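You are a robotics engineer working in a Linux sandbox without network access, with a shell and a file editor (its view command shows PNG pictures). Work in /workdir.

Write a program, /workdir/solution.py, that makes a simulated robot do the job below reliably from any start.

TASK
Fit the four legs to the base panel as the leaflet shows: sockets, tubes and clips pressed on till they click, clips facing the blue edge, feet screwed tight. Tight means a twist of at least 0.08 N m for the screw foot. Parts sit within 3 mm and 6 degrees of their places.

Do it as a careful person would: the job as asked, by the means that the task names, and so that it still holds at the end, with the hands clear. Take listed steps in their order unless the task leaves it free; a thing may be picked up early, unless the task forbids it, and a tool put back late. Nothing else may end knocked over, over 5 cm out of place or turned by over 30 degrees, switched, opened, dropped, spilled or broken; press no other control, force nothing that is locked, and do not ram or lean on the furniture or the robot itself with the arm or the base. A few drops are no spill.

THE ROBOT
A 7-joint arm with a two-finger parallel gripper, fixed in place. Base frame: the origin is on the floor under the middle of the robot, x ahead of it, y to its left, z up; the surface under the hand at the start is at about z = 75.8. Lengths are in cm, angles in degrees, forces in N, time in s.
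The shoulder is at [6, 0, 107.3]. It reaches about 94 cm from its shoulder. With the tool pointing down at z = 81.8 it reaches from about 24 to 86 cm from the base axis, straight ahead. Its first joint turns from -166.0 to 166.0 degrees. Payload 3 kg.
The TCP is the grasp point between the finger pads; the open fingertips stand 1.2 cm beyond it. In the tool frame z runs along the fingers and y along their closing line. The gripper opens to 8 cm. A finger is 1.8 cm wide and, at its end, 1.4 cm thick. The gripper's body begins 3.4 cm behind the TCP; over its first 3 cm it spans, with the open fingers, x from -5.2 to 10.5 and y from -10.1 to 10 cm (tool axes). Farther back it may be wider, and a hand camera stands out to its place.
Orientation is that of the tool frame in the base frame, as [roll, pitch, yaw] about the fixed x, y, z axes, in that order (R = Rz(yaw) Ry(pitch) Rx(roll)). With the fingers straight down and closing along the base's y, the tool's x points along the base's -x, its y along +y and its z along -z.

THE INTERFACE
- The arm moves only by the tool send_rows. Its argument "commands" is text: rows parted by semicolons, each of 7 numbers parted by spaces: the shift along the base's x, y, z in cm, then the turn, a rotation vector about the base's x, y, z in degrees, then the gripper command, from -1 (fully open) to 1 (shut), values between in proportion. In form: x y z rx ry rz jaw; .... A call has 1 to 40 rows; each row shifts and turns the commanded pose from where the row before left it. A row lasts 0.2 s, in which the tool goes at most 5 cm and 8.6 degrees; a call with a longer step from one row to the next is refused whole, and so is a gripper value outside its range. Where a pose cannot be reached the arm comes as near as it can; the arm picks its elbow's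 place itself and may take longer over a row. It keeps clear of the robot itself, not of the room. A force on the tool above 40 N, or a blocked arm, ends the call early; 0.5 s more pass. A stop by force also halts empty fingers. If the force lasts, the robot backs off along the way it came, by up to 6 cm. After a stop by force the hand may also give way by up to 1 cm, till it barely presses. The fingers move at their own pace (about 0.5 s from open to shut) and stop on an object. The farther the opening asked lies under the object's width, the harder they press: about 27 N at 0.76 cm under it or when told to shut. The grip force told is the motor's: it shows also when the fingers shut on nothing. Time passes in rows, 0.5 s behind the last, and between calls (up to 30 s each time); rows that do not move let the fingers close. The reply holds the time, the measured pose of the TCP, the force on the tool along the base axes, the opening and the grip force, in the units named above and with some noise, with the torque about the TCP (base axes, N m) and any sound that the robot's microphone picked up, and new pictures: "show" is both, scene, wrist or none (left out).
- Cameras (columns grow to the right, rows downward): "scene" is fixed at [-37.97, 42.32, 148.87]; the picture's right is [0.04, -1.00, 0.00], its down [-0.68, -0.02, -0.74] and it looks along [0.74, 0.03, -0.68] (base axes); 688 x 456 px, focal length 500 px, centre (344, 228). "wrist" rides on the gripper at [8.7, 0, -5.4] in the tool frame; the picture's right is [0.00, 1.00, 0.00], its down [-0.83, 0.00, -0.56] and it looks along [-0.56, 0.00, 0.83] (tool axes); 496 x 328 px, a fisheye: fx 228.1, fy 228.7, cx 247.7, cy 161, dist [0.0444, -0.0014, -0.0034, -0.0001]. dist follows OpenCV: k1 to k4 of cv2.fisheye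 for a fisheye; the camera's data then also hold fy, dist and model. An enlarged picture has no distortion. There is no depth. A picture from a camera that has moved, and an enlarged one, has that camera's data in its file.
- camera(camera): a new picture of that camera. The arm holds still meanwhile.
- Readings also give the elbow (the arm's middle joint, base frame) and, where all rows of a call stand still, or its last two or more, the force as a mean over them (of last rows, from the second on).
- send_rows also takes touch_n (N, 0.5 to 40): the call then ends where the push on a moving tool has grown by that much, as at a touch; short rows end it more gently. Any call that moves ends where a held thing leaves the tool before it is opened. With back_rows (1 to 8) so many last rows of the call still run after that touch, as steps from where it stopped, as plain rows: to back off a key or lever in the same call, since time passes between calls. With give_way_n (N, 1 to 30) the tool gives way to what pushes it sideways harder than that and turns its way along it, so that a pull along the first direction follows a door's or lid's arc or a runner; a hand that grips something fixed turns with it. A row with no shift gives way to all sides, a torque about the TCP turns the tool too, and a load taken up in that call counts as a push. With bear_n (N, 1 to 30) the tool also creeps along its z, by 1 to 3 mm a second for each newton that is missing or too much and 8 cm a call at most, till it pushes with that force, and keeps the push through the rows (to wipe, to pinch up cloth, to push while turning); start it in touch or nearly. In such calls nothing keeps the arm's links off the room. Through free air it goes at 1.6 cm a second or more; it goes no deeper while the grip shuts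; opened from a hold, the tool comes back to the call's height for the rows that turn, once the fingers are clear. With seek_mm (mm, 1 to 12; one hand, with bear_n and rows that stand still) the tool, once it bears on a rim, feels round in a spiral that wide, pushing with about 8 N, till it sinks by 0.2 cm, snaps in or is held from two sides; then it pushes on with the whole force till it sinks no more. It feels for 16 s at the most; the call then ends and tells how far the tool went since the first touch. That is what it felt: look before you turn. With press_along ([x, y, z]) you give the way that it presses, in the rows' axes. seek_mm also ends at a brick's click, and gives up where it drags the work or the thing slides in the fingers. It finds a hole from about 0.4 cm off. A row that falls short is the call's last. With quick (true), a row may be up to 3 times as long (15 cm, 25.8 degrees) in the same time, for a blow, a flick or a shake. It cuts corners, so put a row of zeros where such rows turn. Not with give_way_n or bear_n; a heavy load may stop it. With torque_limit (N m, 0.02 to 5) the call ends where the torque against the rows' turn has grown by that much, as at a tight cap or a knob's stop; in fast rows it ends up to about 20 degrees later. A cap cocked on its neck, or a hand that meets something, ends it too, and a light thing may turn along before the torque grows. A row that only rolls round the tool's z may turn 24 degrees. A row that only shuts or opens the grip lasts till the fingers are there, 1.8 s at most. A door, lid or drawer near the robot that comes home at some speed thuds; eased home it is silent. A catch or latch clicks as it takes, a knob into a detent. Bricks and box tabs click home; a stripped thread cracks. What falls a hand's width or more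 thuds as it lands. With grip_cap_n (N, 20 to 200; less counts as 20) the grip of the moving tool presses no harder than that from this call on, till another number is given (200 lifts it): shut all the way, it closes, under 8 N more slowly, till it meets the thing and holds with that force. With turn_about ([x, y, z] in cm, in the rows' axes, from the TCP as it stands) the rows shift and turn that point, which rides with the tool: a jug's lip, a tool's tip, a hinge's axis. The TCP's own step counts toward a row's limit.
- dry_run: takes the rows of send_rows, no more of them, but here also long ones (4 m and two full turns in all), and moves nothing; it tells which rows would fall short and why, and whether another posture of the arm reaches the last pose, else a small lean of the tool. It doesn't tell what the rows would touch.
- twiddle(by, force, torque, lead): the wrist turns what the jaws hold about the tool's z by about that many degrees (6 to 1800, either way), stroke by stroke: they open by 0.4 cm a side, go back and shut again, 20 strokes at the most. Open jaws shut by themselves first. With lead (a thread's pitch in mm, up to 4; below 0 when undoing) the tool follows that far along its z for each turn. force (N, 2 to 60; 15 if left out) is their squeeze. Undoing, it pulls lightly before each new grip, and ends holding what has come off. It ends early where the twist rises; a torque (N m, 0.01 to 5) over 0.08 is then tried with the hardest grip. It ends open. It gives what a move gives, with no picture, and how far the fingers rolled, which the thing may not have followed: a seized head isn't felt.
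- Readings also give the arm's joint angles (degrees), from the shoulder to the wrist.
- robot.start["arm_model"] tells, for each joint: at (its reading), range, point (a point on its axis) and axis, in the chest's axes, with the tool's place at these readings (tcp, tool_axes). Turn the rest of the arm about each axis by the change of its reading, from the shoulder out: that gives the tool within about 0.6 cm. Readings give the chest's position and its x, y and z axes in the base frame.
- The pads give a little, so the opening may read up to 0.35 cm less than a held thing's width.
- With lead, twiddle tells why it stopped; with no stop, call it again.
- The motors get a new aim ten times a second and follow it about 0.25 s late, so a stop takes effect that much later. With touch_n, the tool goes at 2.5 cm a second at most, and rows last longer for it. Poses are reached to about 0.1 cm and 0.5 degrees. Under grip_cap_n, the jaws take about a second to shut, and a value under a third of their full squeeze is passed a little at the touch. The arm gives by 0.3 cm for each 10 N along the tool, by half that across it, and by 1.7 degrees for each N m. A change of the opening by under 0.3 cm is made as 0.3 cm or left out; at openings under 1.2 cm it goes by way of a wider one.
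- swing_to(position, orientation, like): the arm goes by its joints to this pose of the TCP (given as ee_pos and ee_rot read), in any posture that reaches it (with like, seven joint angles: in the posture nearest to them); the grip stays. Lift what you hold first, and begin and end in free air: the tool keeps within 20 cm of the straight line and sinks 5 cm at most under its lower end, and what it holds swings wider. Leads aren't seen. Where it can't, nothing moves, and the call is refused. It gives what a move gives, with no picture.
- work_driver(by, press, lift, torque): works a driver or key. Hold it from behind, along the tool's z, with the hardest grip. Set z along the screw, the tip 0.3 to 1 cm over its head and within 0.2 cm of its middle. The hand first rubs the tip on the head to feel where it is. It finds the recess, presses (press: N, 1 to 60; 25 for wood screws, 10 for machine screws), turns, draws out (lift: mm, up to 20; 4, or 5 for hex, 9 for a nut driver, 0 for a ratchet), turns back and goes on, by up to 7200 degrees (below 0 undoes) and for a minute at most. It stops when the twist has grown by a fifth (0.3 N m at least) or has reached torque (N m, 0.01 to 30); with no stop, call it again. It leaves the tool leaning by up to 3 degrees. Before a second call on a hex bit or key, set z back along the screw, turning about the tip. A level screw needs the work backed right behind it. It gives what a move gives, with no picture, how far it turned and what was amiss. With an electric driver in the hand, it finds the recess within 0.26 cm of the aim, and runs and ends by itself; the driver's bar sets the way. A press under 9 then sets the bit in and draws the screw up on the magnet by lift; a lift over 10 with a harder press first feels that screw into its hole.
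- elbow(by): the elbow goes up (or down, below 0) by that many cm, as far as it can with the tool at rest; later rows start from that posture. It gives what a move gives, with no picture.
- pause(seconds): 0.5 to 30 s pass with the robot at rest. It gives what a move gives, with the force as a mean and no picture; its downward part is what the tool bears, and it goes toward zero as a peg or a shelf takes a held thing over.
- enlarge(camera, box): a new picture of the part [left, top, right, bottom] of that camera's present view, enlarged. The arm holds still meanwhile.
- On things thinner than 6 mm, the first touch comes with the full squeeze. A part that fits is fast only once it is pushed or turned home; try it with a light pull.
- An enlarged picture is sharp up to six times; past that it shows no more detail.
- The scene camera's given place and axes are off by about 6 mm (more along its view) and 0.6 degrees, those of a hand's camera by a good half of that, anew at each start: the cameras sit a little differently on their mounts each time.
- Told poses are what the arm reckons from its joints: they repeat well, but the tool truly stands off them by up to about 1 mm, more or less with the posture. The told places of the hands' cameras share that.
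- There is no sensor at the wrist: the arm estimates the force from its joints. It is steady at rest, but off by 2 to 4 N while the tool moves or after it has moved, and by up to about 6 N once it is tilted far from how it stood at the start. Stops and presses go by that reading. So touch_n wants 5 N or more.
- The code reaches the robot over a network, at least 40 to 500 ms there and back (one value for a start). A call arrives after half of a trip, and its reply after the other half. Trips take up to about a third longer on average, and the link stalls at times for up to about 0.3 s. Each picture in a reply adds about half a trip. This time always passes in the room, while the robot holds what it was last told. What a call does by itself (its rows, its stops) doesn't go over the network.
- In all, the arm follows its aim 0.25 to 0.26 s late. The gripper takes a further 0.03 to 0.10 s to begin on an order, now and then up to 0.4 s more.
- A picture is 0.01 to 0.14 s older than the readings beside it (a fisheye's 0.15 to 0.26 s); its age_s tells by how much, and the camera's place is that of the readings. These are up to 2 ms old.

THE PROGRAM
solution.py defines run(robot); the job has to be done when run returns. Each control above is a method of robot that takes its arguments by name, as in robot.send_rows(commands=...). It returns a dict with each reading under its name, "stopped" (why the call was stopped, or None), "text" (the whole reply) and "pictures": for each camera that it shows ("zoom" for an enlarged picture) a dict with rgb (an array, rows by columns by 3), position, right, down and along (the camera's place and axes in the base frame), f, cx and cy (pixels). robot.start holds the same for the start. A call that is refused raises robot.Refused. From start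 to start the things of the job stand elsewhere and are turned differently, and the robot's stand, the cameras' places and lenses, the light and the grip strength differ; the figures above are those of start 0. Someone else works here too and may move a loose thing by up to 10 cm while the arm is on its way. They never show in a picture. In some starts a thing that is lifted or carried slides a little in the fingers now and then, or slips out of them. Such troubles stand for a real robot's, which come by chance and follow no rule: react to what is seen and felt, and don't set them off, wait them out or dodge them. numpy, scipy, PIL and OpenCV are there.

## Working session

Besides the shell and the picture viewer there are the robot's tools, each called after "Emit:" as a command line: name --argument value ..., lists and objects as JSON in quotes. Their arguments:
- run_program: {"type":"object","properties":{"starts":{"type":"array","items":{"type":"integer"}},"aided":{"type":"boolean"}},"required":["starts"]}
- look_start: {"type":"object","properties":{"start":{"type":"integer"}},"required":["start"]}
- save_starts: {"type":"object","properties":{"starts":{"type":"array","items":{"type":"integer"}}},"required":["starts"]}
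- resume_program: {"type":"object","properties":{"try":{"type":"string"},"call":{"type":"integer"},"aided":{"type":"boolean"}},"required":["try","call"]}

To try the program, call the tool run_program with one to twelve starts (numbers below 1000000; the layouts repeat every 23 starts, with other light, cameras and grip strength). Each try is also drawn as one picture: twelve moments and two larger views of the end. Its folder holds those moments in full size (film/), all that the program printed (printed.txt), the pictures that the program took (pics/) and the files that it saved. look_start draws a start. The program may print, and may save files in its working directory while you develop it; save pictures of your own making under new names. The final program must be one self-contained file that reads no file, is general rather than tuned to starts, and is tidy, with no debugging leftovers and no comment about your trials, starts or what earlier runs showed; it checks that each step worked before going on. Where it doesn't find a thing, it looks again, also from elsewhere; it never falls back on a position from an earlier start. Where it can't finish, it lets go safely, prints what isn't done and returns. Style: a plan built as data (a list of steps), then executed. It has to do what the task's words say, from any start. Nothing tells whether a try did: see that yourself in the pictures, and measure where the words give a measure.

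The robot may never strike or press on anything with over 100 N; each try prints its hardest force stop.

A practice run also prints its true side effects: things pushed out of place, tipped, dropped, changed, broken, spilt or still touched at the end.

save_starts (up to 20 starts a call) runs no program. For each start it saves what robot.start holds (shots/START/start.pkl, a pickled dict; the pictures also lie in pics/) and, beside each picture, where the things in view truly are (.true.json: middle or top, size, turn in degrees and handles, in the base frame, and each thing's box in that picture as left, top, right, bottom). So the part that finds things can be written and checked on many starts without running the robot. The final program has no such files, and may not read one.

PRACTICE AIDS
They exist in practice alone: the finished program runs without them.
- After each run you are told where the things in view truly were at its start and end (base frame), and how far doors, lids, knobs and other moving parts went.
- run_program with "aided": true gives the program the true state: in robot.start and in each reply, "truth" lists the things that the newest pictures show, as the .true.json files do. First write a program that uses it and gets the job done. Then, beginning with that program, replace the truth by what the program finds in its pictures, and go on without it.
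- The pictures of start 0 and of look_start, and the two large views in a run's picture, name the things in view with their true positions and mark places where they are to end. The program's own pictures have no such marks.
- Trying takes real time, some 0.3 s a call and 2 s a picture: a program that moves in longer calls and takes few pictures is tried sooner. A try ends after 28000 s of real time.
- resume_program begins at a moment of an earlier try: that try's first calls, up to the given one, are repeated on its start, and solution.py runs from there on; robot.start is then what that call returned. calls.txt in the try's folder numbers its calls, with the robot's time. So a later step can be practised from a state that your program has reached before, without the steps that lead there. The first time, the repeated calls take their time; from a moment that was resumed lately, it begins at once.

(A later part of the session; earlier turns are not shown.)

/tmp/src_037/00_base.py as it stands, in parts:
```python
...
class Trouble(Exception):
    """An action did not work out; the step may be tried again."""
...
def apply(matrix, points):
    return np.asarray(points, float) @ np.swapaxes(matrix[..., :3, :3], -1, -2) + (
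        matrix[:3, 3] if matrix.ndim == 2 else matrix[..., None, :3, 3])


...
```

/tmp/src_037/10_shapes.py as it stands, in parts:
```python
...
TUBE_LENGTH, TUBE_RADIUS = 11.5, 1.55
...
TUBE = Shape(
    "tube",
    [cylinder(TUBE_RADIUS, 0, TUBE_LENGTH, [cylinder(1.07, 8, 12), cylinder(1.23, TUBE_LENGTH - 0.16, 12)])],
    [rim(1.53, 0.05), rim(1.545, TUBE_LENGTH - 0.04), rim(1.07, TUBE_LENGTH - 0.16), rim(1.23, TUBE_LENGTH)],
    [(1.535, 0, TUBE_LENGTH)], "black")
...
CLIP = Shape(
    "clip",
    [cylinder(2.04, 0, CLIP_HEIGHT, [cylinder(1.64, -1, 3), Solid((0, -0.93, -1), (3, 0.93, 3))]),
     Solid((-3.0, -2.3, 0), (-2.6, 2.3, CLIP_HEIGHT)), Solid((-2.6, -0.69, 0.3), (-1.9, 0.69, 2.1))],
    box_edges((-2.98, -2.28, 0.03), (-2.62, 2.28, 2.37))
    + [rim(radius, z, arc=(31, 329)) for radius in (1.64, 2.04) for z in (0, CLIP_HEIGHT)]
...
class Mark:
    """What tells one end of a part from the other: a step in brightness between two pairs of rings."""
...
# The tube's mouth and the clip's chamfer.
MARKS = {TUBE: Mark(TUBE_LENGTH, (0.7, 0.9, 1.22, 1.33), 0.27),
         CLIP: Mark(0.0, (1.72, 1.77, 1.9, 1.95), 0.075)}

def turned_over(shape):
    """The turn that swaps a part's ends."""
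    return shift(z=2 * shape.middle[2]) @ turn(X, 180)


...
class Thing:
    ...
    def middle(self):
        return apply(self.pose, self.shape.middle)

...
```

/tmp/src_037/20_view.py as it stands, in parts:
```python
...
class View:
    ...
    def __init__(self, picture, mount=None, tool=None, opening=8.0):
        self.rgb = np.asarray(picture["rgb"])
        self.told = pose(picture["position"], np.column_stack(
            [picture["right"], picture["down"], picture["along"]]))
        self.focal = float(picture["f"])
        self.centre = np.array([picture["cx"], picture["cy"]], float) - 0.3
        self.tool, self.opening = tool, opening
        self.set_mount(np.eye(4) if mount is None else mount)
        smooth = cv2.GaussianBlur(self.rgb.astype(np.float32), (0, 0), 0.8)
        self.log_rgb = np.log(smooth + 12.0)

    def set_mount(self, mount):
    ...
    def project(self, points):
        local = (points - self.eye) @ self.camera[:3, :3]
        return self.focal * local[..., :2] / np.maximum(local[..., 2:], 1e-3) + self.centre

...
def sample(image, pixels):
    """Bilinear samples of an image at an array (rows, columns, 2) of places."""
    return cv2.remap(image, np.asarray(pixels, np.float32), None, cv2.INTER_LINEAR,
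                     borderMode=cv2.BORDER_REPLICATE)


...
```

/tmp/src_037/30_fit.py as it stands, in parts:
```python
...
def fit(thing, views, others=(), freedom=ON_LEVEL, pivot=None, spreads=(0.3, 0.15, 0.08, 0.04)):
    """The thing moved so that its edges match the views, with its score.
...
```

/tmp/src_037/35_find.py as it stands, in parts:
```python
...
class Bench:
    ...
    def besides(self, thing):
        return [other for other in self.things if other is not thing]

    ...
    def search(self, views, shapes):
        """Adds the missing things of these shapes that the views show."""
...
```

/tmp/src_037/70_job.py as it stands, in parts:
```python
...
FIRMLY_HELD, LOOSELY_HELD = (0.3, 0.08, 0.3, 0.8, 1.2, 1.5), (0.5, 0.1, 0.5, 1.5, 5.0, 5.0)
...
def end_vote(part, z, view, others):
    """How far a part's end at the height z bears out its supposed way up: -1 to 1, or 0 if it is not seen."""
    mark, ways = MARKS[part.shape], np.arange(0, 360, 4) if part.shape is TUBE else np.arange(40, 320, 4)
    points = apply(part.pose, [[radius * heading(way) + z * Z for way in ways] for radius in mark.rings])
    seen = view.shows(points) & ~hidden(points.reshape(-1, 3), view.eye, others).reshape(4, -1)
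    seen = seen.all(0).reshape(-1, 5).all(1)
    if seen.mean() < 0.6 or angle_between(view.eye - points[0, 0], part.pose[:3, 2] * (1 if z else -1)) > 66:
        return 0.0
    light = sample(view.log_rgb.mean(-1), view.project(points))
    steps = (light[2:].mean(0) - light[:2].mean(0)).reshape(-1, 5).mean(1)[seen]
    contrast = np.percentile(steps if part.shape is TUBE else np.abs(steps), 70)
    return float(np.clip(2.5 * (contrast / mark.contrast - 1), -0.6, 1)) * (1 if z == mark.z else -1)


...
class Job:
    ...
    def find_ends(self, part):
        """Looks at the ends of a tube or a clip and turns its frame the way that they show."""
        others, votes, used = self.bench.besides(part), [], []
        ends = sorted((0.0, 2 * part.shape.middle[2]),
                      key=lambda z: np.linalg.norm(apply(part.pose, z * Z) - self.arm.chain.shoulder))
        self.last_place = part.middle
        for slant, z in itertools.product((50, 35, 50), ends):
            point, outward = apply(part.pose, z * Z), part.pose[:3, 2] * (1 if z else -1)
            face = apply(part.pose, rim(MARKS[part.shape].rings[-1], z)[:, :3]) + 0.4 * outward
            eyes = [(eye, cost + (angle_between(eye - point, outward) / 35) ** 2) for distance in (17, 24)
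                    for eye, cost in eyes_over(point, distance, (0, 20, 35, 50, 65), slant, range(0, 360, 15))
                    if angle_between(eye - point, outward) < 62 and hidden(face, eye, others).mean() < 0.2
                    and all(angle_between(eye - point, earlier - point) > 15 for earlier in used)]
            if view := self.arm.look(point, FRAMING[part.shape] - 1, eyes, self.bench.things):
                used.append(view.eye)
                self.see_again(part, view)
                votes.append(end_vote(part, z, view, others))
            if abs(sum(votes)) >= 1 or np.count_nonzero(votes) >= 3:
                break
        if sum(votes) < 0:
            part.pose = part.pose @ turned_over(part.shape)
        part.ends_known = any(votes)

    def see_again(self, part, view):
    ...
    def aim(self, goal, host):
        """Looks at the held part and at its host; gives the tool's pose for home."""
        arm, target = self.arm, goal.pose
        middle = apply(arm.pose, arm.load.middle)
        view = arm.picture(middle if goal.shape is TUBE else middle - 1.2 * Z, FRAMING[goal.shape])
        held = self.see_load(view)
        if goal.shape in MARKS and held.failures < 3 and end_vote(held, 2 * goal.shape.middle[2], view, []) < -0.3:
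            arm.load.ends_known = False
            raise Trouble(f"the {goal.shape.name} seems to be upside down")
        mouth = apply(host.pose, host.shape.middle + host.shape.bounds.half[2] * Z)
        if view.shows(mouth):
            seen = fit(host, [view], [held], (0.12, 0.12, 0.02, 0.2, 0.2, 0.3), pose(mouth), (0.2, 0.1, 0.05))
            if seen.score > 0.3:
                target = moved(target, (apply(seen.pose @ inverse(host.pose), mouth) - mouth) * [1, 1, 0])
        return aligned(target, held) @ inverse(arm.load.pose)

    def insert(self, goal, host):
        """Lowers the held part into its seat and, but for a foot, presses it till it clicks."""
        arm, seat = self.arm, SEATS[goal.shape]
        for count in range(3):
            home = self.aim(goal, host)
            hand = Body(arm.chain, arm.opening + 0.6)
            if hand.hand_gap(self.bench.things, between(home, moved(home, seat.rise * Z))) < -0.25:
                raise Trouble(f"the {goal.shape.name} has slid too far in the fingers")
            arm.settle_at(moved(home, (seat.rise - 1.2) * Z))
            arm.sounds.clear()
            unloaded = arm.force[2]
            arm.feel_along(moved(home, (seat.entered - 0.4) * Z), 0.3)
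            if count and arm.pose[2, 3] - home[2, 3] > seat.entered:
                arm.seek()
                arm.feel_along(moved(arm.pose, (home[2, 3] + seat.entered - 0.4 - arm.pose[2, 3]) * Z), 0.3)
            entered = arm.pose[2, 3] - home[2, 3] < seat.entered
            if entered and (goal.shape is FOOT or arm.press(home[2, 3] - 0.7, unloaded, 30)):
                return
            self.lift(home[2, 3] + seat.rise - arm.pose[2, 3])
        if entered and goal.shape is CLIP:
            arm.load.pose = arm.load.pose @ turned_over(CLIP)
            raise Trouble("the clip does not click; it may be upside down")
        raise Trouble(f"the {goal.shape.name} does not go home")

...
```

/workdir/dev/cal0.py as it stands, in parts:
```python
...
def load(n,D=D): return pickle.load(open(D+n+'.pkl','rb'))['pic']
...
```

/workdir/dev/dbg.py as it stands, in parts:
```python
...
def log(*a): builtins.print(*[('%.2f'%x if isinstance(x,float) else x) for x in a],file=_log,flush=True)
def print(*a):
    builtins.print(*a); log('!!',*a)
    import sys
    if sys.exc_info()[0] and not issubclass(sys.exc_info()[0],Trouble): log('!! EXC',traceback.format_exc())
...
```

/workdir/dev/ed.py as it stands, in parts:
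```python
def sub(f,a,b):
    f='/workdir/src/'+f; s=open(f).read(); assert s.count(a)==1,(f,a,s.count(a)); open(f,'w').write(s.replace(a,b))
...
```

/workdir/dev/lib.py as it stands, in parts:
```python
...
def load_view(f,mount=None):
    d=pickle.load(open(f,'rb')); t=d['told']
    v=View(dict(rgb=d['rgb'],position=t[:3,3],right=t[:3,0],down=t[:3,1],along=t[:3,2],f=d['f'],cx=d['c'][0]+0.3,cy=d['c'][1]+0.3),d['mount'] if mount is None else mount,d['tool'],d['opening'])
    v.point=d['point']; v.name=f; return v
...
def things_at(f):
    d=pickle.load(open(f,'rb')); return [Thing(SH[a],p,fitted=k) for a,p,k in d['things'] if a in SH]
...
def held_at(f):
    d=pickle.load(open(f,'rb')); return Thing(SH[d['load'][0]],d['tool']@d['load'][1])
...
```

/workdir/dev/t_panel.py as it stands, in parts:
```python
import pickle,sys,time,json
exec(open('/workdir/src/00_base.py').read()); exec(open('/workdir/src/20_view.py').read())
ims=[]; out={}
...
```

```bash
cd /workdir; python - <<'E'
exec(open('/workdir/dev/ed.py').read())
sub('10_shapes.py','Mark(TUBE_LENGTH, (0.7, 0.9, 1.22, 1.33), 0.27)','Mark(TUBE_LENGTH, (0.6, 0.8, 1.1, 1.2), 0.33)')
sub('10_shapes.py','(1.72, 1.77, 1.9, 1.95), 0.075)','(1.72, 1.77, 1.9, 1.95), 0.085)')
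sub('20_view.py','''        self.log_rgb = np.log(smooth + 12.0)
''','''        self.grey, self.log_rgb = smooth.mean(-1), np.log(smooth + 12.0)
''')
sub('70_job.py','''    light = sample(view.log_rgb.mean(-1), view.project(points))
''','''    light = np.log(sample(view.grey, view.project(points)) + 1.0)
''')
sub('70_job.py','''    contrast = np.percentile(steps if part.shape is TUBE else np.abs(steps), 70)
    return float(np.clip(2.5 * (contrast / mark.contrast - 1), -0.6, 1)) * (1 if z == mark.z else -1)
''','''    contrast = np.percentile(steps, 80) if part.shape is TUBE else np.percentile(np.abs(steps), 70)
    marked = np.interp(contrast / mark.contrast, (0, 0.75, 1, 1.4), (-0.65, -0.55, 0, 1))
    return float(marked if z == mark.z else -marked)
''')
sub('70_job.py','''        others, votes, used = self.bench.besides(part), [], []
        ends = sorted((0.0, 2 * part.shape.middle[2]),
                      key=lambda z: np.linalg.norm(apply(part.pose, z * Z) - self.arm.chain.shoulder))
''','''        ends = sorted((0.0, 2 * part.shape.middle[2]),
                      key=lambda z: np.linalg.norm(apply(part.pose, z * Z) - self.arm.chain.shoulder))
        others, used, votes = self.bench.besides(part), [], {z: [] for z in ends}
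''')
sub('70_job.py','''                votes.append(end_vote(part, z, view, others))
            if abs(sum(votes)) >= 1 or np.count_nonzero(votes) >= 3:
                break
        if sum(votes) < 0:
            part.pose = part.pose @ turned_over(part.shape)
        part.ends_known = any(votes)
''','''                if vote := end_vote(part, z, view, others):
                    votes[z].append(vote)
            cast = sum(votes.values(), [])
            if abs(sum(cast)) >= 1 or len(cast) >= 3:
                break
        if sum(np.mean(own) for own in votes.values() if own) < 0:
            part.pose = part.pose @ turned_over(part.shape)
        part.ends_known = any(votes.values())
''')
sub('70_job.py','''            arm.load.ends_known = False
''','''            arm.load.pose, arm.load.ends_known = arm.load.pose @ turned_over(goal.shape), False
''')
E
cat > /tmp/ends5.py <<'E'
exec(open('/workdir/dev/lib.py').read())
for d in sys.argv[1:]:
  o=[]
  for l in open(d+'/log.txt'):
    if not l.startswith('vote'): continue
    _,k,n,z,v=l.split()[:5]; f=d+'/v%04d.pkl'%int(n); z=float(z)
    view=load_view(f); dat=pickle.load(open(f,'rb')); th=things_at(f)
    if dat['load']: t=fit(held_at(f),[view],(),FIRMLY_HELD,dat['tool'],(0.4,0.25,0.15,0.08,0.04)); others=[]
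    else:
        t=min((x for x in th if x.shape.name==k),key=lambda x:np.linalg.norm(apply(x.pose,z*Z)-dat['point'])); others=[x for x in th if x is not t]
        t=fit(t,[view],others,(0.5,0.5,0.05,0.4,0.4,8),spreads=(0.4,0.2,0.1,0.05))
    o.append('%s%s:%s>%.2f'%(k[0],n,v,end_vote(t,z,view,others)))
  print(d,' '.join(o))
E
OMP_NUM_THREADS=1 python /tmp/ends5.py runs/037_start76 runs/035_start61 runs/037_start77; sed -n '/^def find_ends/,+3p' src/70_job.py; awk 'length>120' src/*.py; sed -n 585,665p runs/037_start76/log.txt | cut -c1-170 | grep -v swing | sed -n '14,70p'
```

```text
runs/037_start76 t176:-0.87>-1.00 t180:-0.60>-0.63 t196:1.00>1.00 t217:-0.60>1.00 t221:0.60>0.60 t225:-0.13>1.00 t239:-0.60>-0.64 t262:0.60>0.64 t266:0.12>1.00 t270:0.60>0.62 t289:0.00>0.00 t308:0.60>-1.00 t312:-0.60>-0.64 t316:0.60>-1.00 t330:-0.60>-0.62 t354:0.13>-1.00 t357:-0.60>-0.65 t360:0.51>-1.00 t374:-0.60>-0.62 t397:0.60>-1.00 t401:-0.60>-0.64 t405:0.60>-1.00 t420:-0.60>-0.63 t445:0.19>-1.00 t449:-0.60>-0.62 t453:0.60>-1.00 t547:-0.60>-0.60 t551:0.60>-1.00 t555:-0.60>-0.63 t608:0.60>0.64 t612:-0.16>1.00 t616:0.60>0.61 t632:1.00>1.00 c653:0.60>0.65 c656:0.60>0.64 c660:0.60>0.64 c663:0.60>0.64 c677:0.60>0.62 c728:0.60>0.63
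runs/035_start61 t175:0.60>0.65 t178:1.00>1.00 t182:0.60>0.65 t185:0.60>0.64 t189:-0.60>-0.64 t193:-1.00>-1.00 t209:1.00>1.00 t230:1.00>1.00 t245:1.00>1.00 t300:1.00>1.00 t353:1.00>1.00 c373:0.60>0.65 c376:0.60>0.64 c381:0.60>0.63 c384:0.60>0.62 c421:0.60>0.64 c475:0.60>0.64
runs/037_start77 t178:1.00>1.00 t191:1.00>1.00 t214:0.60>0.62 t218:1.00>1.00 t234:1.00>1.00 t256:0.60>0.64 t260:1.00>1.00 t275:1.00>1.00 t297:1.00>1.00 t315:1.00>1.00 c338:0.60>0.64 c341:0.60>0.64 c345:0.60>0.63 c348:0.60>0.62 c382:0.60>0.58 c432:0.60>0.65
see_load 467 score 0.59 tcp moved [ 0.02  0.05 -0.11] [ 0.  -0.5 -0.1] 
aim offset [-0.    0.01]
    468 send_ 808.40 [41.79, 34.8, 86.32] [-15.1, -89.6, 105.1] F [-2.7, 2.9, -1.4] w 3.02 q    
    469 send_ 810.30 [41.82, 34.84, 85.55] [-9.5, -89.5, 99.5] F [-2.2, 2.7, 0.6] w 3.02 q   {'touch_n': 9} stopped in row 6: the force on the tool changed by as much as 
    470 send_ 811.50 [41.82, 34.84, 85.55] [-12.7, -89.6, 102.7] F [-2.0, 2.8, 0.0] w 3.02 q    
    471 send_ 812.80 [41.82, 34.88, 85.53] [-16.6, -89.6, 106.6] F [-2.2, 3.7, -0.4] w 3.02 q   {'touch_n': 9} stopped in row 3: the force on the tool changed by as much 
    472 send_ 814.10 [41.82, 34.87, 85.54] [-16.7, -89.6, 106.6] F [-2.3, 3.4, -0.7] w 3.02 q    
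    473 send_ 815.50 [41.82, 34.94, 85.41] [-11.6, -89.7, 101.6] F [-3.1, 3.9, -1.2] w 3.02 q   {'touch_n': 9} stopped in row 3: the force on the tool changed by as much 
    474 send_ 816.80 [41.79, 34.89, 85.44] [-37.1, -89.8, 127.1] F [-2.8, 4.8, -0.4] w 3.02 q    
    475 send_ 818.10 [41.78, 34.94, 85.37] [-18.0, -89.7, 108.0] F [-2.3, 3.6, -0.2] w 3.02 q   {'touch_n': 9} stopped in row 3: the force on the tool changed by as much 
    476 send_ 819.40 [41.79, 34.94, 85.38] [-10.2, -89.6, 100.2] F [-3.0, 4.6, -0.3] w 3.02 q    
    477 send_ 821.50 [41.75, 34.92, 83.86] [-70.9, -89.7, 161.0] F [-2.0, 7.6, -0.1] w 3.02 q   {'touch_n': 9} 
    478 send_ 822.80 [41.76, 34.92, 83.73] [-64.5, -89.7, 154.5] F [-2.1, 7.4, 0.7] w 3.02 q    
    479 send_ 824.00 [41.76, 34.94, 83.6] [-64.4, -89.6, 154.5] F [-2.0, 7.0, 0.9] w 3.02 q    
    480 send_ 825.30 [41.75, 34.95, 83.49] [-62.1, -89.6, 152.2] F [-2.0, 7.1, 1.3] w 3.02 q    
    481 send_ 826.60 [41.75, 34.94, 83.36] [-62.6, -89.6, 152.7] F [-1.7, 7.4, 1.2] w 3.02 q    
    482 send_ 827.90 [41.76, 34.92, 83.29] [-53.6, -89.6, 143.6] F [-2.0, 7.4, 4.0] w 3.02 q    
    483 send_ 829.20 [41.77, 34.93, 83.28] [-40.4, -89.5, 130.4] F [-2.5, 7.4, 8.7] w 3.02 q    
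    484 send_ 830.40 [41.77, 34.94, 83.28] [-31.3, -89.4, 121.3] F [-2.9, 7.3, 11.7] w 3.02 q    
    485 send_ 831.70 [41.78, 34.95, 83.28] [-18.8, -89.3, 108.8] F [-3.6, 7.0, 17.7] w 3.02 q    
    486 send_ 833.00 [41.79, 34.96, 83.27] [-12.2, -89.2, 102.1] F [-4.2, 6.8, 20.7] w 3.02 q    
    487 send_ 834.30 [41.79, 35.0, 83.24] [-13.2, -89.0, 103.1] F [-5.1, 6.4, 26.3] w 3.02 q    
    488 send_ 835.60 [41.79, 35.01, 83.24] [-17.0, -89.0, 106.9] F [-5.9, 6.0, 29.3] w 3.02 q    
    489 send_ 836.80 [41.78, 34.97, 83.25] [-32.3, -89.4, 122.4] F [-2.0, 7.4, 6.0] w 3.02 q    
    490 send_ 838.90 [41.78, 34.7, 87.36] [-8.5, -89.2, 98.6] F [-1.3, 2.9, -1.7] w 3.02 q    
    491 picture [41.7 34.8 86.1] 8.00
see_load 491 score 0.59 tcp moved [ 0.02 -0.03 -0.02] [-0.  -1.  -0.1] 
aim offset [0.01 0.05]
    492 send_ 841.00 [41.8, 34.88, 86.33] [-16.4, -88.8, 106.4] F [-2.5, 2.3, -1.3] w 3.02 q    
    493 send_ 843.80 [41.82, 35.0, 83.88] [-3.8, -88.6, 94.0] F [-2.6, 5.1, 0.1] w 3.02 q   {'touch_n': 9} 
    494 send_ 845.10 [41.77, 34.98, 83.79] [-9.1, -88.7, 99.3] F [-1.7, 5.8, -0.2] w 3.02 q    
    495 send_ 846.40 [41.78, 34.99, 83.59] [-8.9, -88.7, 99.1] F [-2.0, 5.5, -0.6] w 3.02 q    
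    496 send_ 847.70 [41.81, 35.0, 83.44] [-3.8, -88.6, 94.0] F [-2.6, 5.1, -1.3] w 3.02 q    
    497 send_ 849.00 [41.78, 35.01, 83.31] [-8.7, -88.6, 98.9] F [-2.1, 5.6, -0.7] w 3.02 q    
    498 send_ 850.20 [41.82, 35.0, 83.26] [-4.9, -88.6, 95.0] F [-3.3, 4.4, 0.5] w 3.02 q    
    499 send_ 851.50 [41.8, 35.0, 83.26] [-8.9, -88.6, 99.1] F [-2.4, 5.2, 5.0] w 3.02 q    
    500 send_ 852.80 [41.81, 35.0, 83.25] [-8.6, -88.5, 98.7] F [-3.5, 4.8, 10.2] w 3.02 q    
    501 send_ 854.10 [41.82, 35.0, 83.25] [-7.4, -88.3, 97.5] F [-5.8, 3.4, 14.0] w 3.02 q    
    502 send_ 855.40 [41.82, 35.0, 83.25] [-8.3, -88.2, 98.4] F [-4.0, 4.8, 18.5] w 3.02 q    
    503 send_ 856.60 [41.82, 35.0, 83.25] [-8.5, -88.1, 98.5] F [-4.3, 4.9, 21.5] w 3.02 q    
    504 send_ 857.90 [41.82, 35.0, 83.24] [-10.0, -88.1, 100.0] F [-5.1, 4.4, 26.9] w 3.02 q    
    505 send_ 859.20 [41.82, 35.0, 83.24] [-10.1, -88.1, 100.1] F [-5.7, 4.1, 30.4] w 3.02 q    
    506 send_ 860.50 [41.82, 34.98, 83.25] [-11.0, -88.4, 101.2] F [-2.2, 5.2, 5.1] w 3.02 q    
    507 send_ 862.60 [41.82, 34.9, 87.25] [-6.9, -88.3, 97.0] F [-2.6, 2.6, -1.4] w 3.02 q    
    508 picture [41.8 35.  86. ] 8.00
see_load 508 score 0.60 tcp moved [ 0.02 -0.    0.02] [-0.  -0.5 -0. ] 
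aim offset [0.02 0.06]
    509 send_ 864.60 [41.77, 34.89, 86.35] [-0.5, -87.7, 90.6] F [-2.5, 2.5, -0.0] w 3.02 q    
    510 send_ 867.50 [41.79, 34.98, 83.84] [-9.3, -88.4, 99.5] F [-1.7, 3.7, -0.9] w 3.02 q   {'touch_n': 9} 
    511 send_ 868.80 [41.8, 34.97, 83.61] [-8.8, -88.4, 99.0] F [-1.8, 4.0, -1.4] w 3.02 q    
    512 send_ 870.10 [41.76, 34.95, 83.51] [-7.5, -88.4, 97.7] F [-1.6, 4.0, -1.3] w 3.02 q    
    513 send_ 871.30 [41.76, 34.98, 83.35] [-13.5, -88.3, 103.7] F [-0.9, 3.5, -1.5] w 3.02 q    
    514 send_ 872.60 [41.77, 34.97, 83.24] [-8.3, -88.4, 98.5] F [-2.1, 4.3, -1.1] w 3.02 q    
    515 send_ 873.90 [41.76, 34.99, 83.24] [-11.9, -88.2, 102.1] F [-1.2, 3.9, 4.0] w 3.02 q    
    516 send_ 875.20 [41.78, 34.99, 83.24] [-6.9, -88.1, 97.0] F [-4.0, 4.3, 7.4] w 3.02 q    
    517 send_ 876.50 [41.78, 34.99, 83.24] [-8.8, -88.1, 98.9] F [-2.8, 5.5, 12.6] w 3.02 q    
    518 send_ 877.80 [41.78, 35.0, 83.23] [-8.3, -88.0, 98.4] F [-3.0, 5.4, 15.5] w 3.02 q    
```

```bash
cd /workdir; python - <<'E'
exec(open('/workdir/dev/ed.py').read())
sub('70_job.py','''        if entered and goal.shape is CLIP:
            arm.load.pose = arm.load.pose @ turned_over(CLIP)
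            raise Trouble("the clip does not click; it may be upside down")
''','''        if entered and goal.shape in MARKS:
            arm.load.pose, arm.load.ends_known = arm.load.pose @ turned_over(goal.shape), goal.shape is CLIP
            raise Trouble(f"the {goal.shape.name} does not click; it may be upside down")
''')
E
dev/mk; (OMP_NUM_THREADS=1 timeout 400 python dev/t_job.py plain 7 2>&1 | tail -3 | cut -c1-200 &  OMP_NUM_THREADS=1 timeout 400 python dev/t_job.py moved 116 2>&1 | tail -3 | cut -c1-300; wait); rm -rf /tmp/src_038; cp -r src /tmp/src_038
```

```text
moved 116 ok 61s takes 15 calls 378 short 0 tiers [52, 0, 0] noroute 0 rt 4s gap (-0.23, 'rows press on the rear left tube') ['slid', 'brink socket -12>-9', 'slid', 'slid', 'slid', 'brink foot -13>-9']
plain 7 ok 75s takes 15 calls 377 short 0 tiers [52, 0, 0] noroute 0 rt 4s gap  ['brink tube -18>-15', 'brink foot -17>-15', 'brink foot -11>-9', 'brink foot -16>-9']
```

Emit:
run_program --starts '[76,79,80,81,82,83,84]'

```text
start 76: the program ran to its end; ended at 1270 s after 598 calls; force stops 0; side effects: none; picture: runs/038_start76/film.png
truly, at the start (base frame, cm): leg socket middle [39.2, 44.3, 75.9], turned -5.0 degrees; leg socket middle [54.2, -4.8, 75.9], turned 54.0 degrees; leg socket middle [56.1, 49.4, 75.9], turned -89.0 degrees; leg socket middle [74.4, -11.6, 75.9], turned -19.0 degrees; leg tube middle [68.5, 37.2, 75.6], turned 51.0 degrees; leg tube middle [33.6, 8.2, 75.5], turned 177.0 degrees; leg tube middle [59.3, 42.7, 75.6], turned -172.0 degrees; leg tube middle [71.0, 14.7, 75.6], turned -47.0 degrees; kickboard clip middle [43.7, 69.2, 75.2], turned 28.0 degrees; kickboard clip middle [67.5, 1.8, 75.2], turned -146.0 degrees; screw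 foot middle [48.2, 47.5, 76.6], turned 104.0 degrees; screw foot middle [33.8, -7.2, 76.6], turned -140.0 degrees; screw foot middle [33.0, 32.9, 76.6], turned 79.0 degrees; screw foot middle [38.9, -21.2, 76.6], turned -117.0 degrees; drilled block middle [48.2, -18.4, 75.6], turned -105.0 degrees
truly, at the end (base frame, cm): leg socket middle [58.2, 5.0, 76.7], turned -90.0 degrees; leg socket middle [41.8, 35.0, 76.7], turned 0.0 degrees; leg socket middle [41.8, 5.0, 76.7], turned -90.0 degrees; leg socket middle [58.2, 35.0, 76.7], turned 0.0 degrees; leg tube middle [41.8, 35.0, 82.1], turned 120.0 degrees; leg tube middle [41.8, 5.0, 82.1], turned -95.0 degrees; leg tube middle [58.2, 35.0, 82.1], turned -72.0 degrees; leg tube middle [58.2, 5.0, 82.1], turned -70.0 degrees; kickboard clip middle [41.2, 35.0, 79.9], turned -90.0 degrees; kickboard clip middle [41.2, 5.0, 79.9], turned -91.0 degrees; screw foot middle [41.8, 4.9, 87.7], turned -67.0 degrees; screw foot middle [41.8, 35.0, 87.7], turned -61.0 degrees; screw foot middle [58.2, 35.1, 87.7], turned 63.0 degrees; screw foot middle [58.2, 5.0, 87.7], turned -55.0 degrees
put in the rear left foot: the foot is not where it was
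All four legs are fitted.

start 79: the program ran to its end; ended at 1302 s after 620 calls; force stops 0; side effects: none; picture: runs/038_start79/film.png
truly, at the start (base frame, cm): leg socket middle [20.2, 52.3, 75.9], turned 165.0 degrees; leg socket middle [55.6, 6.9, 75.9], turned 14.0 degrees; leg socket middle [26.4, 62.9, 75.9], turned 60.0 degrees; leg socket middle [68.3, -8.8, 75.9], turned 171.0 degrees; leg tube middle [34.6, 75.8, 75.6], turned -5.0 degrees; leg tube middle [69.9, 20.5, 75.6], turned 45.0 degrees; leg tube middle [31.2, 57.8, 75.5], turned 113.0 degrees; leg tube middle [55.2, 14.8, 75.6], turned -32.0 degrees; kickboard clip middle [53.8, 49.0, 75.2], turned 134.0 degrees; kickboard clip middle [87.2, 17.9, 75.2], turned -74.0 degrees; screw foot middle [0.5, 60.5, 76.6], turned -58.0 degrees; screw foot middle [40.4, 12.2, 76.6], turned 172.0 degrees; screw foot middle [20.4, 34.5, 76.6], turned 143.0 degrees; screw foot middle [65.1, 34.6, 76.6], turned 65.0 degrees; drilled block middle [9.4, 61.8, 75.6], turned -43.0 degrees
truly, at the end (base frame, cm): leg socket middle [58.8, 30.6, 76.7], turned -135.0 degrees; leg socket middle [37.6, 51.8, 76.7], turned -45.0 degrees; leg socket middle [26.0, 40.2, 76.7], turned 135.0 degrees; leg socket middle [47.2, 19.0, 76.7], turned 45.0 degrees; leg tube middle [26.1, 40.1, 82.1], turned 105.0 degrees; leg tube middle [58.8, 30.6, 82.1], turned -46.0 degrees; leg tube middle [37.6, 51.8, 82.1], turned -96.0 degrees; leg tube middle [47.2, 19.0, 82.1], turned -3.0 degrees; kickboard clip middle [25.6, 39.7, 79.9], turned -45.0 degrees; kickboard clip middle [46.8, 18.5, 79.9], turned -45.0 degrees; screw foot middle [58.8, 30.6, 87.7], turned -177.0 degrees; screw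 foot middle [47.2, 18.9, 87.7], turned -139.0 degrees; screw foot middle [26.1, 40.1, 87.7], turned -102.0 degrees; screw foot middle [37.6, 51.8, 87.7], turned 43.0 degrees
All four legs are fitted.

start 80: the program ran to its end; ended at 1500 s after 623 calls; force stops 0; side effects: none; picture: runs/038_start80/film.png
truly, at the start (base frame, cm): leg socket middle [42.0, 57.1, 75.9], turned -170.0 degrees; leg socket middle [43.1, -19.0, 75.9], turned 111.0 degrees; leg socket middle [52.4, 32.6, 75.9], turned -51.0 degrees; leg socket middle [71.0, -43.3, 75.9], turned 124.0 degrees; leg tube middle [75.4, 39.6, 75.6], turned 177.0 degrees; leg tube middle [74.9, -25.4, 75.6], turned -127.0 degrees; leg tube middle [79.0, 31.3, 75.6], turned 172.0 degrees; leg tube middle [50.3, -17.1, 79.7], turned 164.0 degrees; kickboard clip middle [62.6, 35.5, 75.2], turned 87.0 degrees; kickboard clip middle [62.3, -21.1, 75.2], turned -92.0 degrees; screw foot middle [39.9, 32.4, 76.6], turned -159.0 degrees; screw foot middle [41.8, -42.2, 76.6], turned 125.0 degrees; screw foot middle [62.6, 54.7, 76.6], turned 29.0 degrees; screw foot middle [50.7, -43.5, 76.6], turned -89.0 degrees
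truly, at the end (base frame, cm): leg socket middle [46.8, -10.0, 76.7], turned -90.0 degrees; leg socket middle [46.8, 20.0, 76.7], turned -90.0 degrees; leg socket middle [63.2, 20.0, 76.7], turned -180.0 degrees; leg socket middle [63.2, -10.0, 76.7], turned 0.0 degrees; leg tube middle [46.8, 20.0, 82.1], turned -66.0 degrees; leg tube middle [46.8, -10.0, 82.1], turned -60.0 degrees; leg tube middle [63.3, 20.1, 82.1], turned 90.0 degrees; leg tube middle [63.1, -10.0, 82.1], turned -147.0 degrees; kickboard clip middle [46.2, -10.0, 79.9], turned -90.0 degrees; kickboard clip middle [46.2, 20.0, 79.9], turned -90.0 degrees; screw foot middle [63.3, 20.1, 87.7], turned 65.0 degrees; screw foot middle [46.8, 20.0, 87.7], turned 79.0 degrees; screw foot middle [46.8, -10.0, 87.7], turned 157.0 degrees; screw foot middle [63.1, -10.0, 87.7], turned 106.0 degrees; leaflet middle [91.6, 4.3, 87.3], turned -90.0 degrees
press on the rear left socket: the part slipped out of the fingers
All four legs are fitted.

start 81: the program ran to its end; ended at 1391 s after 638 calls; force stops 0; side effects: none; picture: runs/038_start81/film.png
truly, at the start (base frame, cm): leg socket middle [23.5, 69.1, 75.9], turned 12.0 degrees; leg socket middle [45.9, 11.4, 75.9], turned -37.0 degrees; leg socket middle [45.3, 62.5, 75.9], turned 151.0 degrees; leg socket middle [60.4, 30.3, 75.9], turned 101.0 degrees; leg tube middle [12.8, 41.7, 75.6], turned -40.0 degrees; leg tube middle [66.2, 42.4, 75.6], turned 124.0 degrees; leg tube middle [22.3, 83.7, 75.6], turned 93.0 degrees; leg tube middle [52.4, 20.1, 75.6], turned 68.0 degrees; kickboard clip middle [18.7, 59.6, 75.2], turned 139.0 degrees; kickboard clip middle [56.2, 48.9, 75.2], turned -2.0 degrees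; screw foot middle [-9.4, 66.9, 76.6], turned 99.0 degrees; screw foot middle [74.3, 7.7, 76.6], turned 61.0 degrees; screw foot middle [0.8, 78.6, 76.6], turned 15.0 degrees; screw foot middle [58.1, 3.5, 76.6], turned 54.0 degrees; drilled block middle [60.8, 13.5, 75.6], turned -45.0 degrees
truly, at the end (base frame, cm): leg socket middle [51.8, 37.6, 76.7], turned -45.0 degrees; leg socket middle [40.1, 26.0, 76.7], turned -135.0 degrees; leg socket middle [30.5, 58.9, 76.7], turned 135.0 degrees; leg socket middle [18.9, 47.2, 76.7], turned -45.0 degrees; leg tube middle [30.5, 58.9, 82.1], turned -4.0 degrees; leg tube middle [51.8, 37.6, 82.1], turned -36.0 degrees; leg tube middle [40.1, 26.1, 82.1], turned -26.0 degrees; leg tube middle [19.0, 47.2, 82.1], turned 115.0 degrees; kickboard clip middle [18.5, 46.8, 79.9], turned -45.0 degrees; kickboard clip middle [39.7, 25.6, 79.9], turned -45.0 degrees; screw foot middle [51.8, 37.6, 87.7], turned -5.0 degrees; screw foot middle [30.4, 58.9, 87.7], turned 65.0 degrees; screw foot middle [19.0, 47.2, 87.7], turned -100.0 degrees; screw foot middle [40.1, 26.1, 87.7], turned 44.0 degrees; leaflet middle [59.4, 71.1, 87.3], turned -44.0 degrees
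press on the rear left tube: the part slipped out of the fingers
press on the front right clip: the part slipped out of the fingers
All four legs are fitted.

start 82: the program ran to its end; ended at 1474 s after 626 calls; force stops 0; side effects: none; picture: runs/038_start82/film.png
truly, at the start (base frame, cm): leg socket middle [59.0, 54.5, 75.9], turned 174.0 degrees; leg socket middle [58.3, -21.0, 75.9], turned -125.0 degrees; leg socket middle [53.3, 29.3, 75.9], turned -154.0 degrees; leg socket middle [82.3, -12.3, 75.9], turned 3.0 degrees; leg tube middle [88.8, 11.5, 75.6], turned 76.0 degrees; leg tube middle [58.8, -48.3, 75.6], turned 131.0 degrees; leg tube middle [80.9, 27.3, 75.6], turned -16.0 degrees; leg tube middle [83.3, -42.8, 75.6], turned 23.0 degrees; kickboard clip middle [68.3, 30.6, 75.2], turned 60.0 degrees; kickboard clip middle [84.0, -22.3, 75.2], turned -173.0 degrees; screw foot middle [48.8, 18.7, 76.6], turned -171.0 degrees; screw foot middle [66.4, -44.1, 76.6], turned 70.0 degrees; screw foot middle [49.2, 52.4, 76.6], turned -113.0 degrees; screw foot middle [48.4, -15.6, 76.6], turned 111.0 degrees; drilled block middle [62.5, 43.5, 75.6], turned -90.0 degrees
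truly, at the end (base frame, cm): leg socket middle [56.8, 20.0, 76.7], turned -90.0 degrees; leg socket middle [73.2, -10.0, 76.7], turned 90.0 degrees; leg socket middle [56.8, -10.0, 76.7], turned -180.0 degrees; leg socket middle [73.2, 20.0, 76.7], turned 0.0 degrees; leg tube middle [56.8, 20.0, 82.1], turned 64.0 degrees; leg tube middle [73.2, -10.0, 82.1], turned -101.0 degrees; leg tube middle [73.2, 20.0, 82.1], turned -130.0 degrees; leg tube middle [56.8, -10.0, 82.1], turned -71.0 degrees; kickboard clip middle [56.2, -10.0, 79.9], turned -89.0 degrees; kickboard clip middle [56.2, 20.0, 79.9], turned -90.0 degrees; screw foot middle [56.9, -9.9, 87.7], turned 154.0 degrees; screw foot middle [73.2, -10.1, 87.7], turned -28.0 degrees; screw foot middle [56.8, 20.1, 87.7], turned 94.0 degrees; screw foot middle [73.2, 19.9, 87.7], turned 16.0 degrees
All four legs are fitted.

start 83: the program ran to its end; ended at 1317 s after 615 calls; force stops 0; side effects: none; picture: runs/038_start83/film.png
truly, at the start (base frame, cm): leg socket middle [18.4, 34.1, 75.9], turned -140.0 degrees; leg socket middle [61.4, 1.1, 75.9], turned -101.0 degrees; leg socket middle [33.2, 50.6, 75.9], turned 44.0 degrees; leg socket middle [85.1, 23.1, 75.9], turned 112.0 degrees; leg tube middle [21.7, 43.4, 75.6], turned 66.0 degrees; leg tube middle [72.4, 14.0, 75.6], turned 122.0 degrees; leg tube middle [32.2, 71.7, 75.6], turned 90.0 degrees; leg tube middle [93.1, 0.2, 75.6], turned -49.0 degrees; kickboard clip middle [52.9, 47.1, 75.2], turned 52.0 degrees; kickboard clip middle [72.1, 30.5, 75.2], turned -134.0 degrees; screw foot middle [6.9, 51.3, 76.6], turned 138.0 degrees; screw foot middle [86.0, -4.8, 76.6], turned 96.0 degrees; screw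 foot middle [16.3, 62.0, 76.6], turned 88.0 degrees; screw foot middle [78.4, -16.6, 76.6], turned -146.0 degrees; drilled block middle [20.5, 53.7, 75.6], turned -45.0 degrees
truly, at the end (base frame, cm): leg socket middle [54.3, 11.9, 76.7], turned -135.0 degrees; leg socket middle [44.7, 44.7, 76.7], turned 45.0 degrees; leg socket middle [65.9, 23.5, 76.7], turned -45.0 degrees; leg socket middle [33.1, 33.1, 76.7], turned -45.0 degrees; leg tube middle [44.7, 44.7, 82.1], turned -15.0 degrees; leg tube middle [65.9, 23.5, 82.1], turned -55.0 degrees; leg tube middle [33.1, 33.1, 82.1], turned 105.0 degrees; leg tube middle [54.3, 11.9, 82.1], turned -37.0 degrees; kickboard clip middle [32.6, 32.7, 79.9], turned -45.0 degrees; kickboard clip middle [53.9, 11.5, 79.9], turned -45.0 degrees; screw foot middle [65.8, 23.4, 87.7], turned 88.0 degrees; screw foot middle [54.3, 11.9, 87.7], turned -64.0 degrees; screw foot middle [33.1, 33.1, 87.7], turned 107.0 degrees; screw foot middle [44.8, 44.7, 87.7], turned -149.0 degrees
All four legs are fitted.

start 84: the program ran to its end; ended at 1382 s after 673 calls; force stops 0; side effects: none; picture: runs/038_start84/film.png
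truly, at the start (base frame, cm): leg socket middle [45.4, 33.1, 75.9], turned 13.0 degrees; leg socket middle [57.8, -24.3, 75.9], turned -146.0 degrees; leg socket middle [57.2, 31.4, 75.9], turned -41.0 degrees; leg socket middle [81.5, -31.0, 75.9], turned -111.0 degrees; leg tube middle [79.0, 22.7, 75.6], turned -111.0 degrees; leg tube middle [43.3, -7.5, 75.6], turned -89.0 degrees; leg tube middle [87.4, 34.2, 75.6], turned 2.0 degrees; leg tube middle [80.9, -19.5, 75.6], turned -61.0 degrees; kickboard clip middle [67.0, 31.5, 75.2], turned 54.0 degrees; kickboard clip middle [62.3, -41.8, 75.2], turned 137.0 degrees; screw foot middle [50.2, 52.4, 76.6], turned -110.0 degrees; screw foot middle [49.4, -43.6, 76.6], turned -53.0 degrees; screw foot middle [44.3, 24.1, 76.6], turned 156.0 degrees; screw foot middle [71.2, -19.0, 76.6], turned 43.0 degrees; drilled block middle [57.5, -33.5, 75.6], turned -90.0 degrees
truly, at the end (base frame, cm): leg socket middle [51.8, 20.0, 76.7], turned -90.0 degrees; leg socket middle [68.2, 20.0, 76.7], turned 180.0 degrees; leg socket middle [68.2, -10.0, 76.7], turned 180.0 degrees; leg socket middle [51.8, -10.0, 76.7], turned 90.0 degrees; leg tube middle [51.8, 19.9, 82.1], turned 58.0 degrees; leg tube middle [68.2, 19.9, 82.1], turned 69.0 degrees; leg tube middle [51.8, -10.0, 82.1], turned -71.0 degrees; leg tube middle [68.2, -10.0, 82.1], turned 130.0 degrees; kickboard clip middle [51.2, 20.0, 79.9], turned -90.0 degrees; kickboard clip middle [51.2, -10.0, 79.9], turned -90.0 degrees; screw foot middle [68.2, 19.9, 87.7], turned 73.0 degrees; screw foot middle [51.8, 19.9, 87.7], turned 53.0 degrees; screw foot middle [51.8, -10.0, 87.7], turned -24.0 degrees; screw foot middle [68.2, -9.9, 87.7],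 turned -101.0 degrees
press on the rear right socket: the part slipped out of the fingers
press on the front right clip: the part slipped out of the fingers
All four legs are fitted.
```

```bash
cd /workdir; python - <<'E'
import glob,re,numpy as np
for d in sorted(glob.glob('runs/03[5-8]_start*')):
    L=open(d+'/log.txt').read()
    sl=[float(x) for x in re.findall(r'see_load \d+ score ([\d.]+)',L)]
    sa=[float(x) for x in re.findall(r'see_again .*? score ([\d.]+)',L)]
    cf=[float(x) for x in re.findall(r'confirm \d+ score ([\d.]+)',L)]
    st=[float(x) for x in re.findall(r'[a-z](\d\.\d\d)',re.search(r'stock.*',L)[0])]
    F=[np.linalg.norm(eval(m)) for m in re.findall(r' swing .*? F (\[.*?\])',L)]
    Fm=[np.linalg.norm(eval(m)) for m in re.findall(r' F (\[.*?\])',L)]
    other=set(re.findall(r'heard: ([a-z ]+)',L))-{'snap'}
    print(d[5:],'stock %.2f again %.2f load %.2f confirm %.2f cfail %d'%(min(st),min(sa),min(sl),min(cf),L.count('FAILED')),'swingF %.0f maxF %.0f'%(max(F),max(Fm)),'snap',L.count('heard: snap'),'tight',L.count('rose to the torq'),'leant',L.count('leant'),'str',L.count('STRAIGHTENED'),'nudge',L.count('NUDGE'),'EXC',L.count('EXC'),'noroute',L.count('route 0.80 None'),other or '')
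E
```

```text
035_start44 stock 0.57 again 0.67 load 0.41 confirm 0.52 cfail 0 swingF 5 maxF 22 snap 10 tight 4 leant 0 str 0 nudge 0 EXC 0 noroute 0 
035_start61 stock 0.58 again 0.65 load 0.58 confirm 0.69 cfail 0 swingF 5 maxF 27 snap 10 tight 4 leant 0 str 0 nudge 0 EXC 0 noroute 0 
035_start62 stock 0.63 again 0.72 load 0.49 confirm 0.71 cfail 0 swingF 6 maxF 22 snap 10 tight 4 leant 0 str 0 nudge 0 EXC 0 noroute 0 
035_start63 stock 0.59 again 0.54 load 0.53 confirm 0.54 cfail 0 swingF 5 maxF 24 snap 10 tight 4 leant 0 str 0 nudge 0 EXC 0 noroute 0 
035_start64 stock 0.55 again 0.65 load 0.43 confirm 0.49 cfail 0 swingF 6 maxF 21 snap 10 tight 4 leant 0 str 0 nudge 0 EXC 0 noroute 0 
035_start65 stock 0.53 again 0.70 load 0.51 confirm 0.71 cfail 0 swingF 5 maxF 22 snap 10 tight 4 leant 0 str 0 nudge 0 EXC 0 noroute 0 
035_start66 stock 0.66 again 0.73 load 0.57 confirm 0.63 cfail 0 swingF 4 maxF 22 snap 10 tight 4 leant 0 str 0 nudge 0 EXC 0 noroute 0 
036_start67 stock 0.55 again 0.72 load 0.57 confirm 0.52 cfail 0 swingF 5 maxF 31 snap 10 tight 4 leant 0 str 0 nudge 0 EXC 0 noroute 0 
036_start68 stock 0.69 again 0.78 load 0.64 confirm 0.74 cfail 0 swingF 7 maxF 28 snap 10 tight 3 leant 0 str 0 nudge 4 EXC 0 noroute 0 
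036_start69 stock 0.57 again 0.69 load 0.43 confirm 0.61 cfail 0 swingF 6 maxF 32 snap 10 tight 4 leant 0 str 0 nudge 0 EXC 0 noroute 0 
036_start70 stock 0.55 again 0.62 load 0.46 confirm 0.66 cfail 0 swingF 5 maxF 24 snap 10 tight 4 leant 0 str 0 nudge 0 EXC 0 noroute 0 
036_start71 stock 0.61 again 0.59 load 0.58 confirm 0.65 cfail 0 swingF 4 maxF 22 snap 7 tight 0 leant 0 str 0 nudge 3 EXC 0 noroute 0 {'thud'}
036_start72 stock 0.61 again 0.75 load 0.61 confirm 0.72 cfail 0 swingF 5 maxF 30 snap 10 tight 4 leant 0 str 1 nudge 0 EXC 0 noroute 0 
036_start73 stock 0.65 again 0.65 load 0.64 confirm 0.71 cfail 0 swingF 5 maxF 22 snap 10 tight 4 leant 0 str 0 nudge 0 EXC 0 noroute 0 
037_start68 stock 0.68 again 0.77 load 0.64 confirm 0.74 cfail 0 swingF 6 maxF 30 snap 10 tight 4 leant 0 str 1 nudge 0 EXC 0 noroute 0 
037_start71 stock 0.61 again 0.59 load 0.57 confirm 0.72 cfail 0 swingF 4 maxF 25 snap 10 tight 4 leant 0 str 0 nudge 0 EXC 0 noroute 0 
037_start74 stock 0.64 again 0.71 load 0.40 confirm 0.60 cfail 0 swingF 6 maxF 23 snap 10 tight 4 leant 0 str 0 nudge 0 EXC 0 noroute 0 
037_start75 stock 0.47 again 0.62 load 0.46 confirm 0.63 cfail 0 swingF 4 maxF 24 snap 10 tight 4 leant 0 str 0 nudge 0 EXC 0 noroute 0 
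037_start76 stock 0.56 again 0.56 load 0.47 confirm 0.55 cfail 0 swingF 5 maxF 34 snap 10 tight 4 leant 0 str 0 nudge 0 EXC 0 noroute 0 
037_start77 stock 0.65 again 0.69 load 0.47 confirm 0.70 cfail 0 swingF 4 maxF 23 snap 10 tight 4 leant 0 str 0 nudge 0 EXC 0 noroute 0 
037_start78 stock 0.58 again 0.67 load 0.43 confirm 0.69 cfail 0 swingF 4 maxF 25 snap 10 tight 4 leant 0 str 0 nudge 0 EXC 0 noroute 0 
038_start76 stock 0.58 again 0.59 load 0.39 confirm 0.58 cfail 0 swingF 4 maxF 21 snap 10 tight 4 leant 0 str 0 nudge 0 EXC 0 noroute 0 
038_start79 stock 0.45 again 0.61 load 0.50 confirm 0.64 cfail 0 swingF 3 maxF 22 snap 10 tight 4 leant 0 str 0 nudge 0 EXC 0 noroute 0 
038_start80 stock 0.56 again 0.65 load 0.47 confirm 0.61 cfail 0 swingF 9 maxF 27 snap 10 tight 4 leant 0 str 1 nudge 0 EXC 0 noroute 0 
038_start81 stock 0.53 again 0.62 load 0.53 confirm 0.70 cfail 0 swingF 5 maxF 21 snap 10 tight 4 leant 0 str 0 nudge 0 EXC 0 noroute 0 
038_start82 stock 0.60 again 0.56 load 0.56 confirm 0.66 cfail 0 swingF 4 maxF 28 snap 10 tight 4 leant 0 str 0 nudge 0 EXC 0 noroute 0 
038_start83 stock 0.54 again 0.61 load 0.38 confirm 0.58 cfail 0 swingF 6 maxF 24 snap 10 tight 4 leant 0 str 0 nudge 0 EXC 0 noroute 0 
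038_start84 stock 0.61 again 0.64 load 0.64 confirm 0.72 cfail 0 swingF 11 maxF 27 snap 10 tight 4 leant 0 str 0 nudge 0 EXC 0 noroute 0 
```

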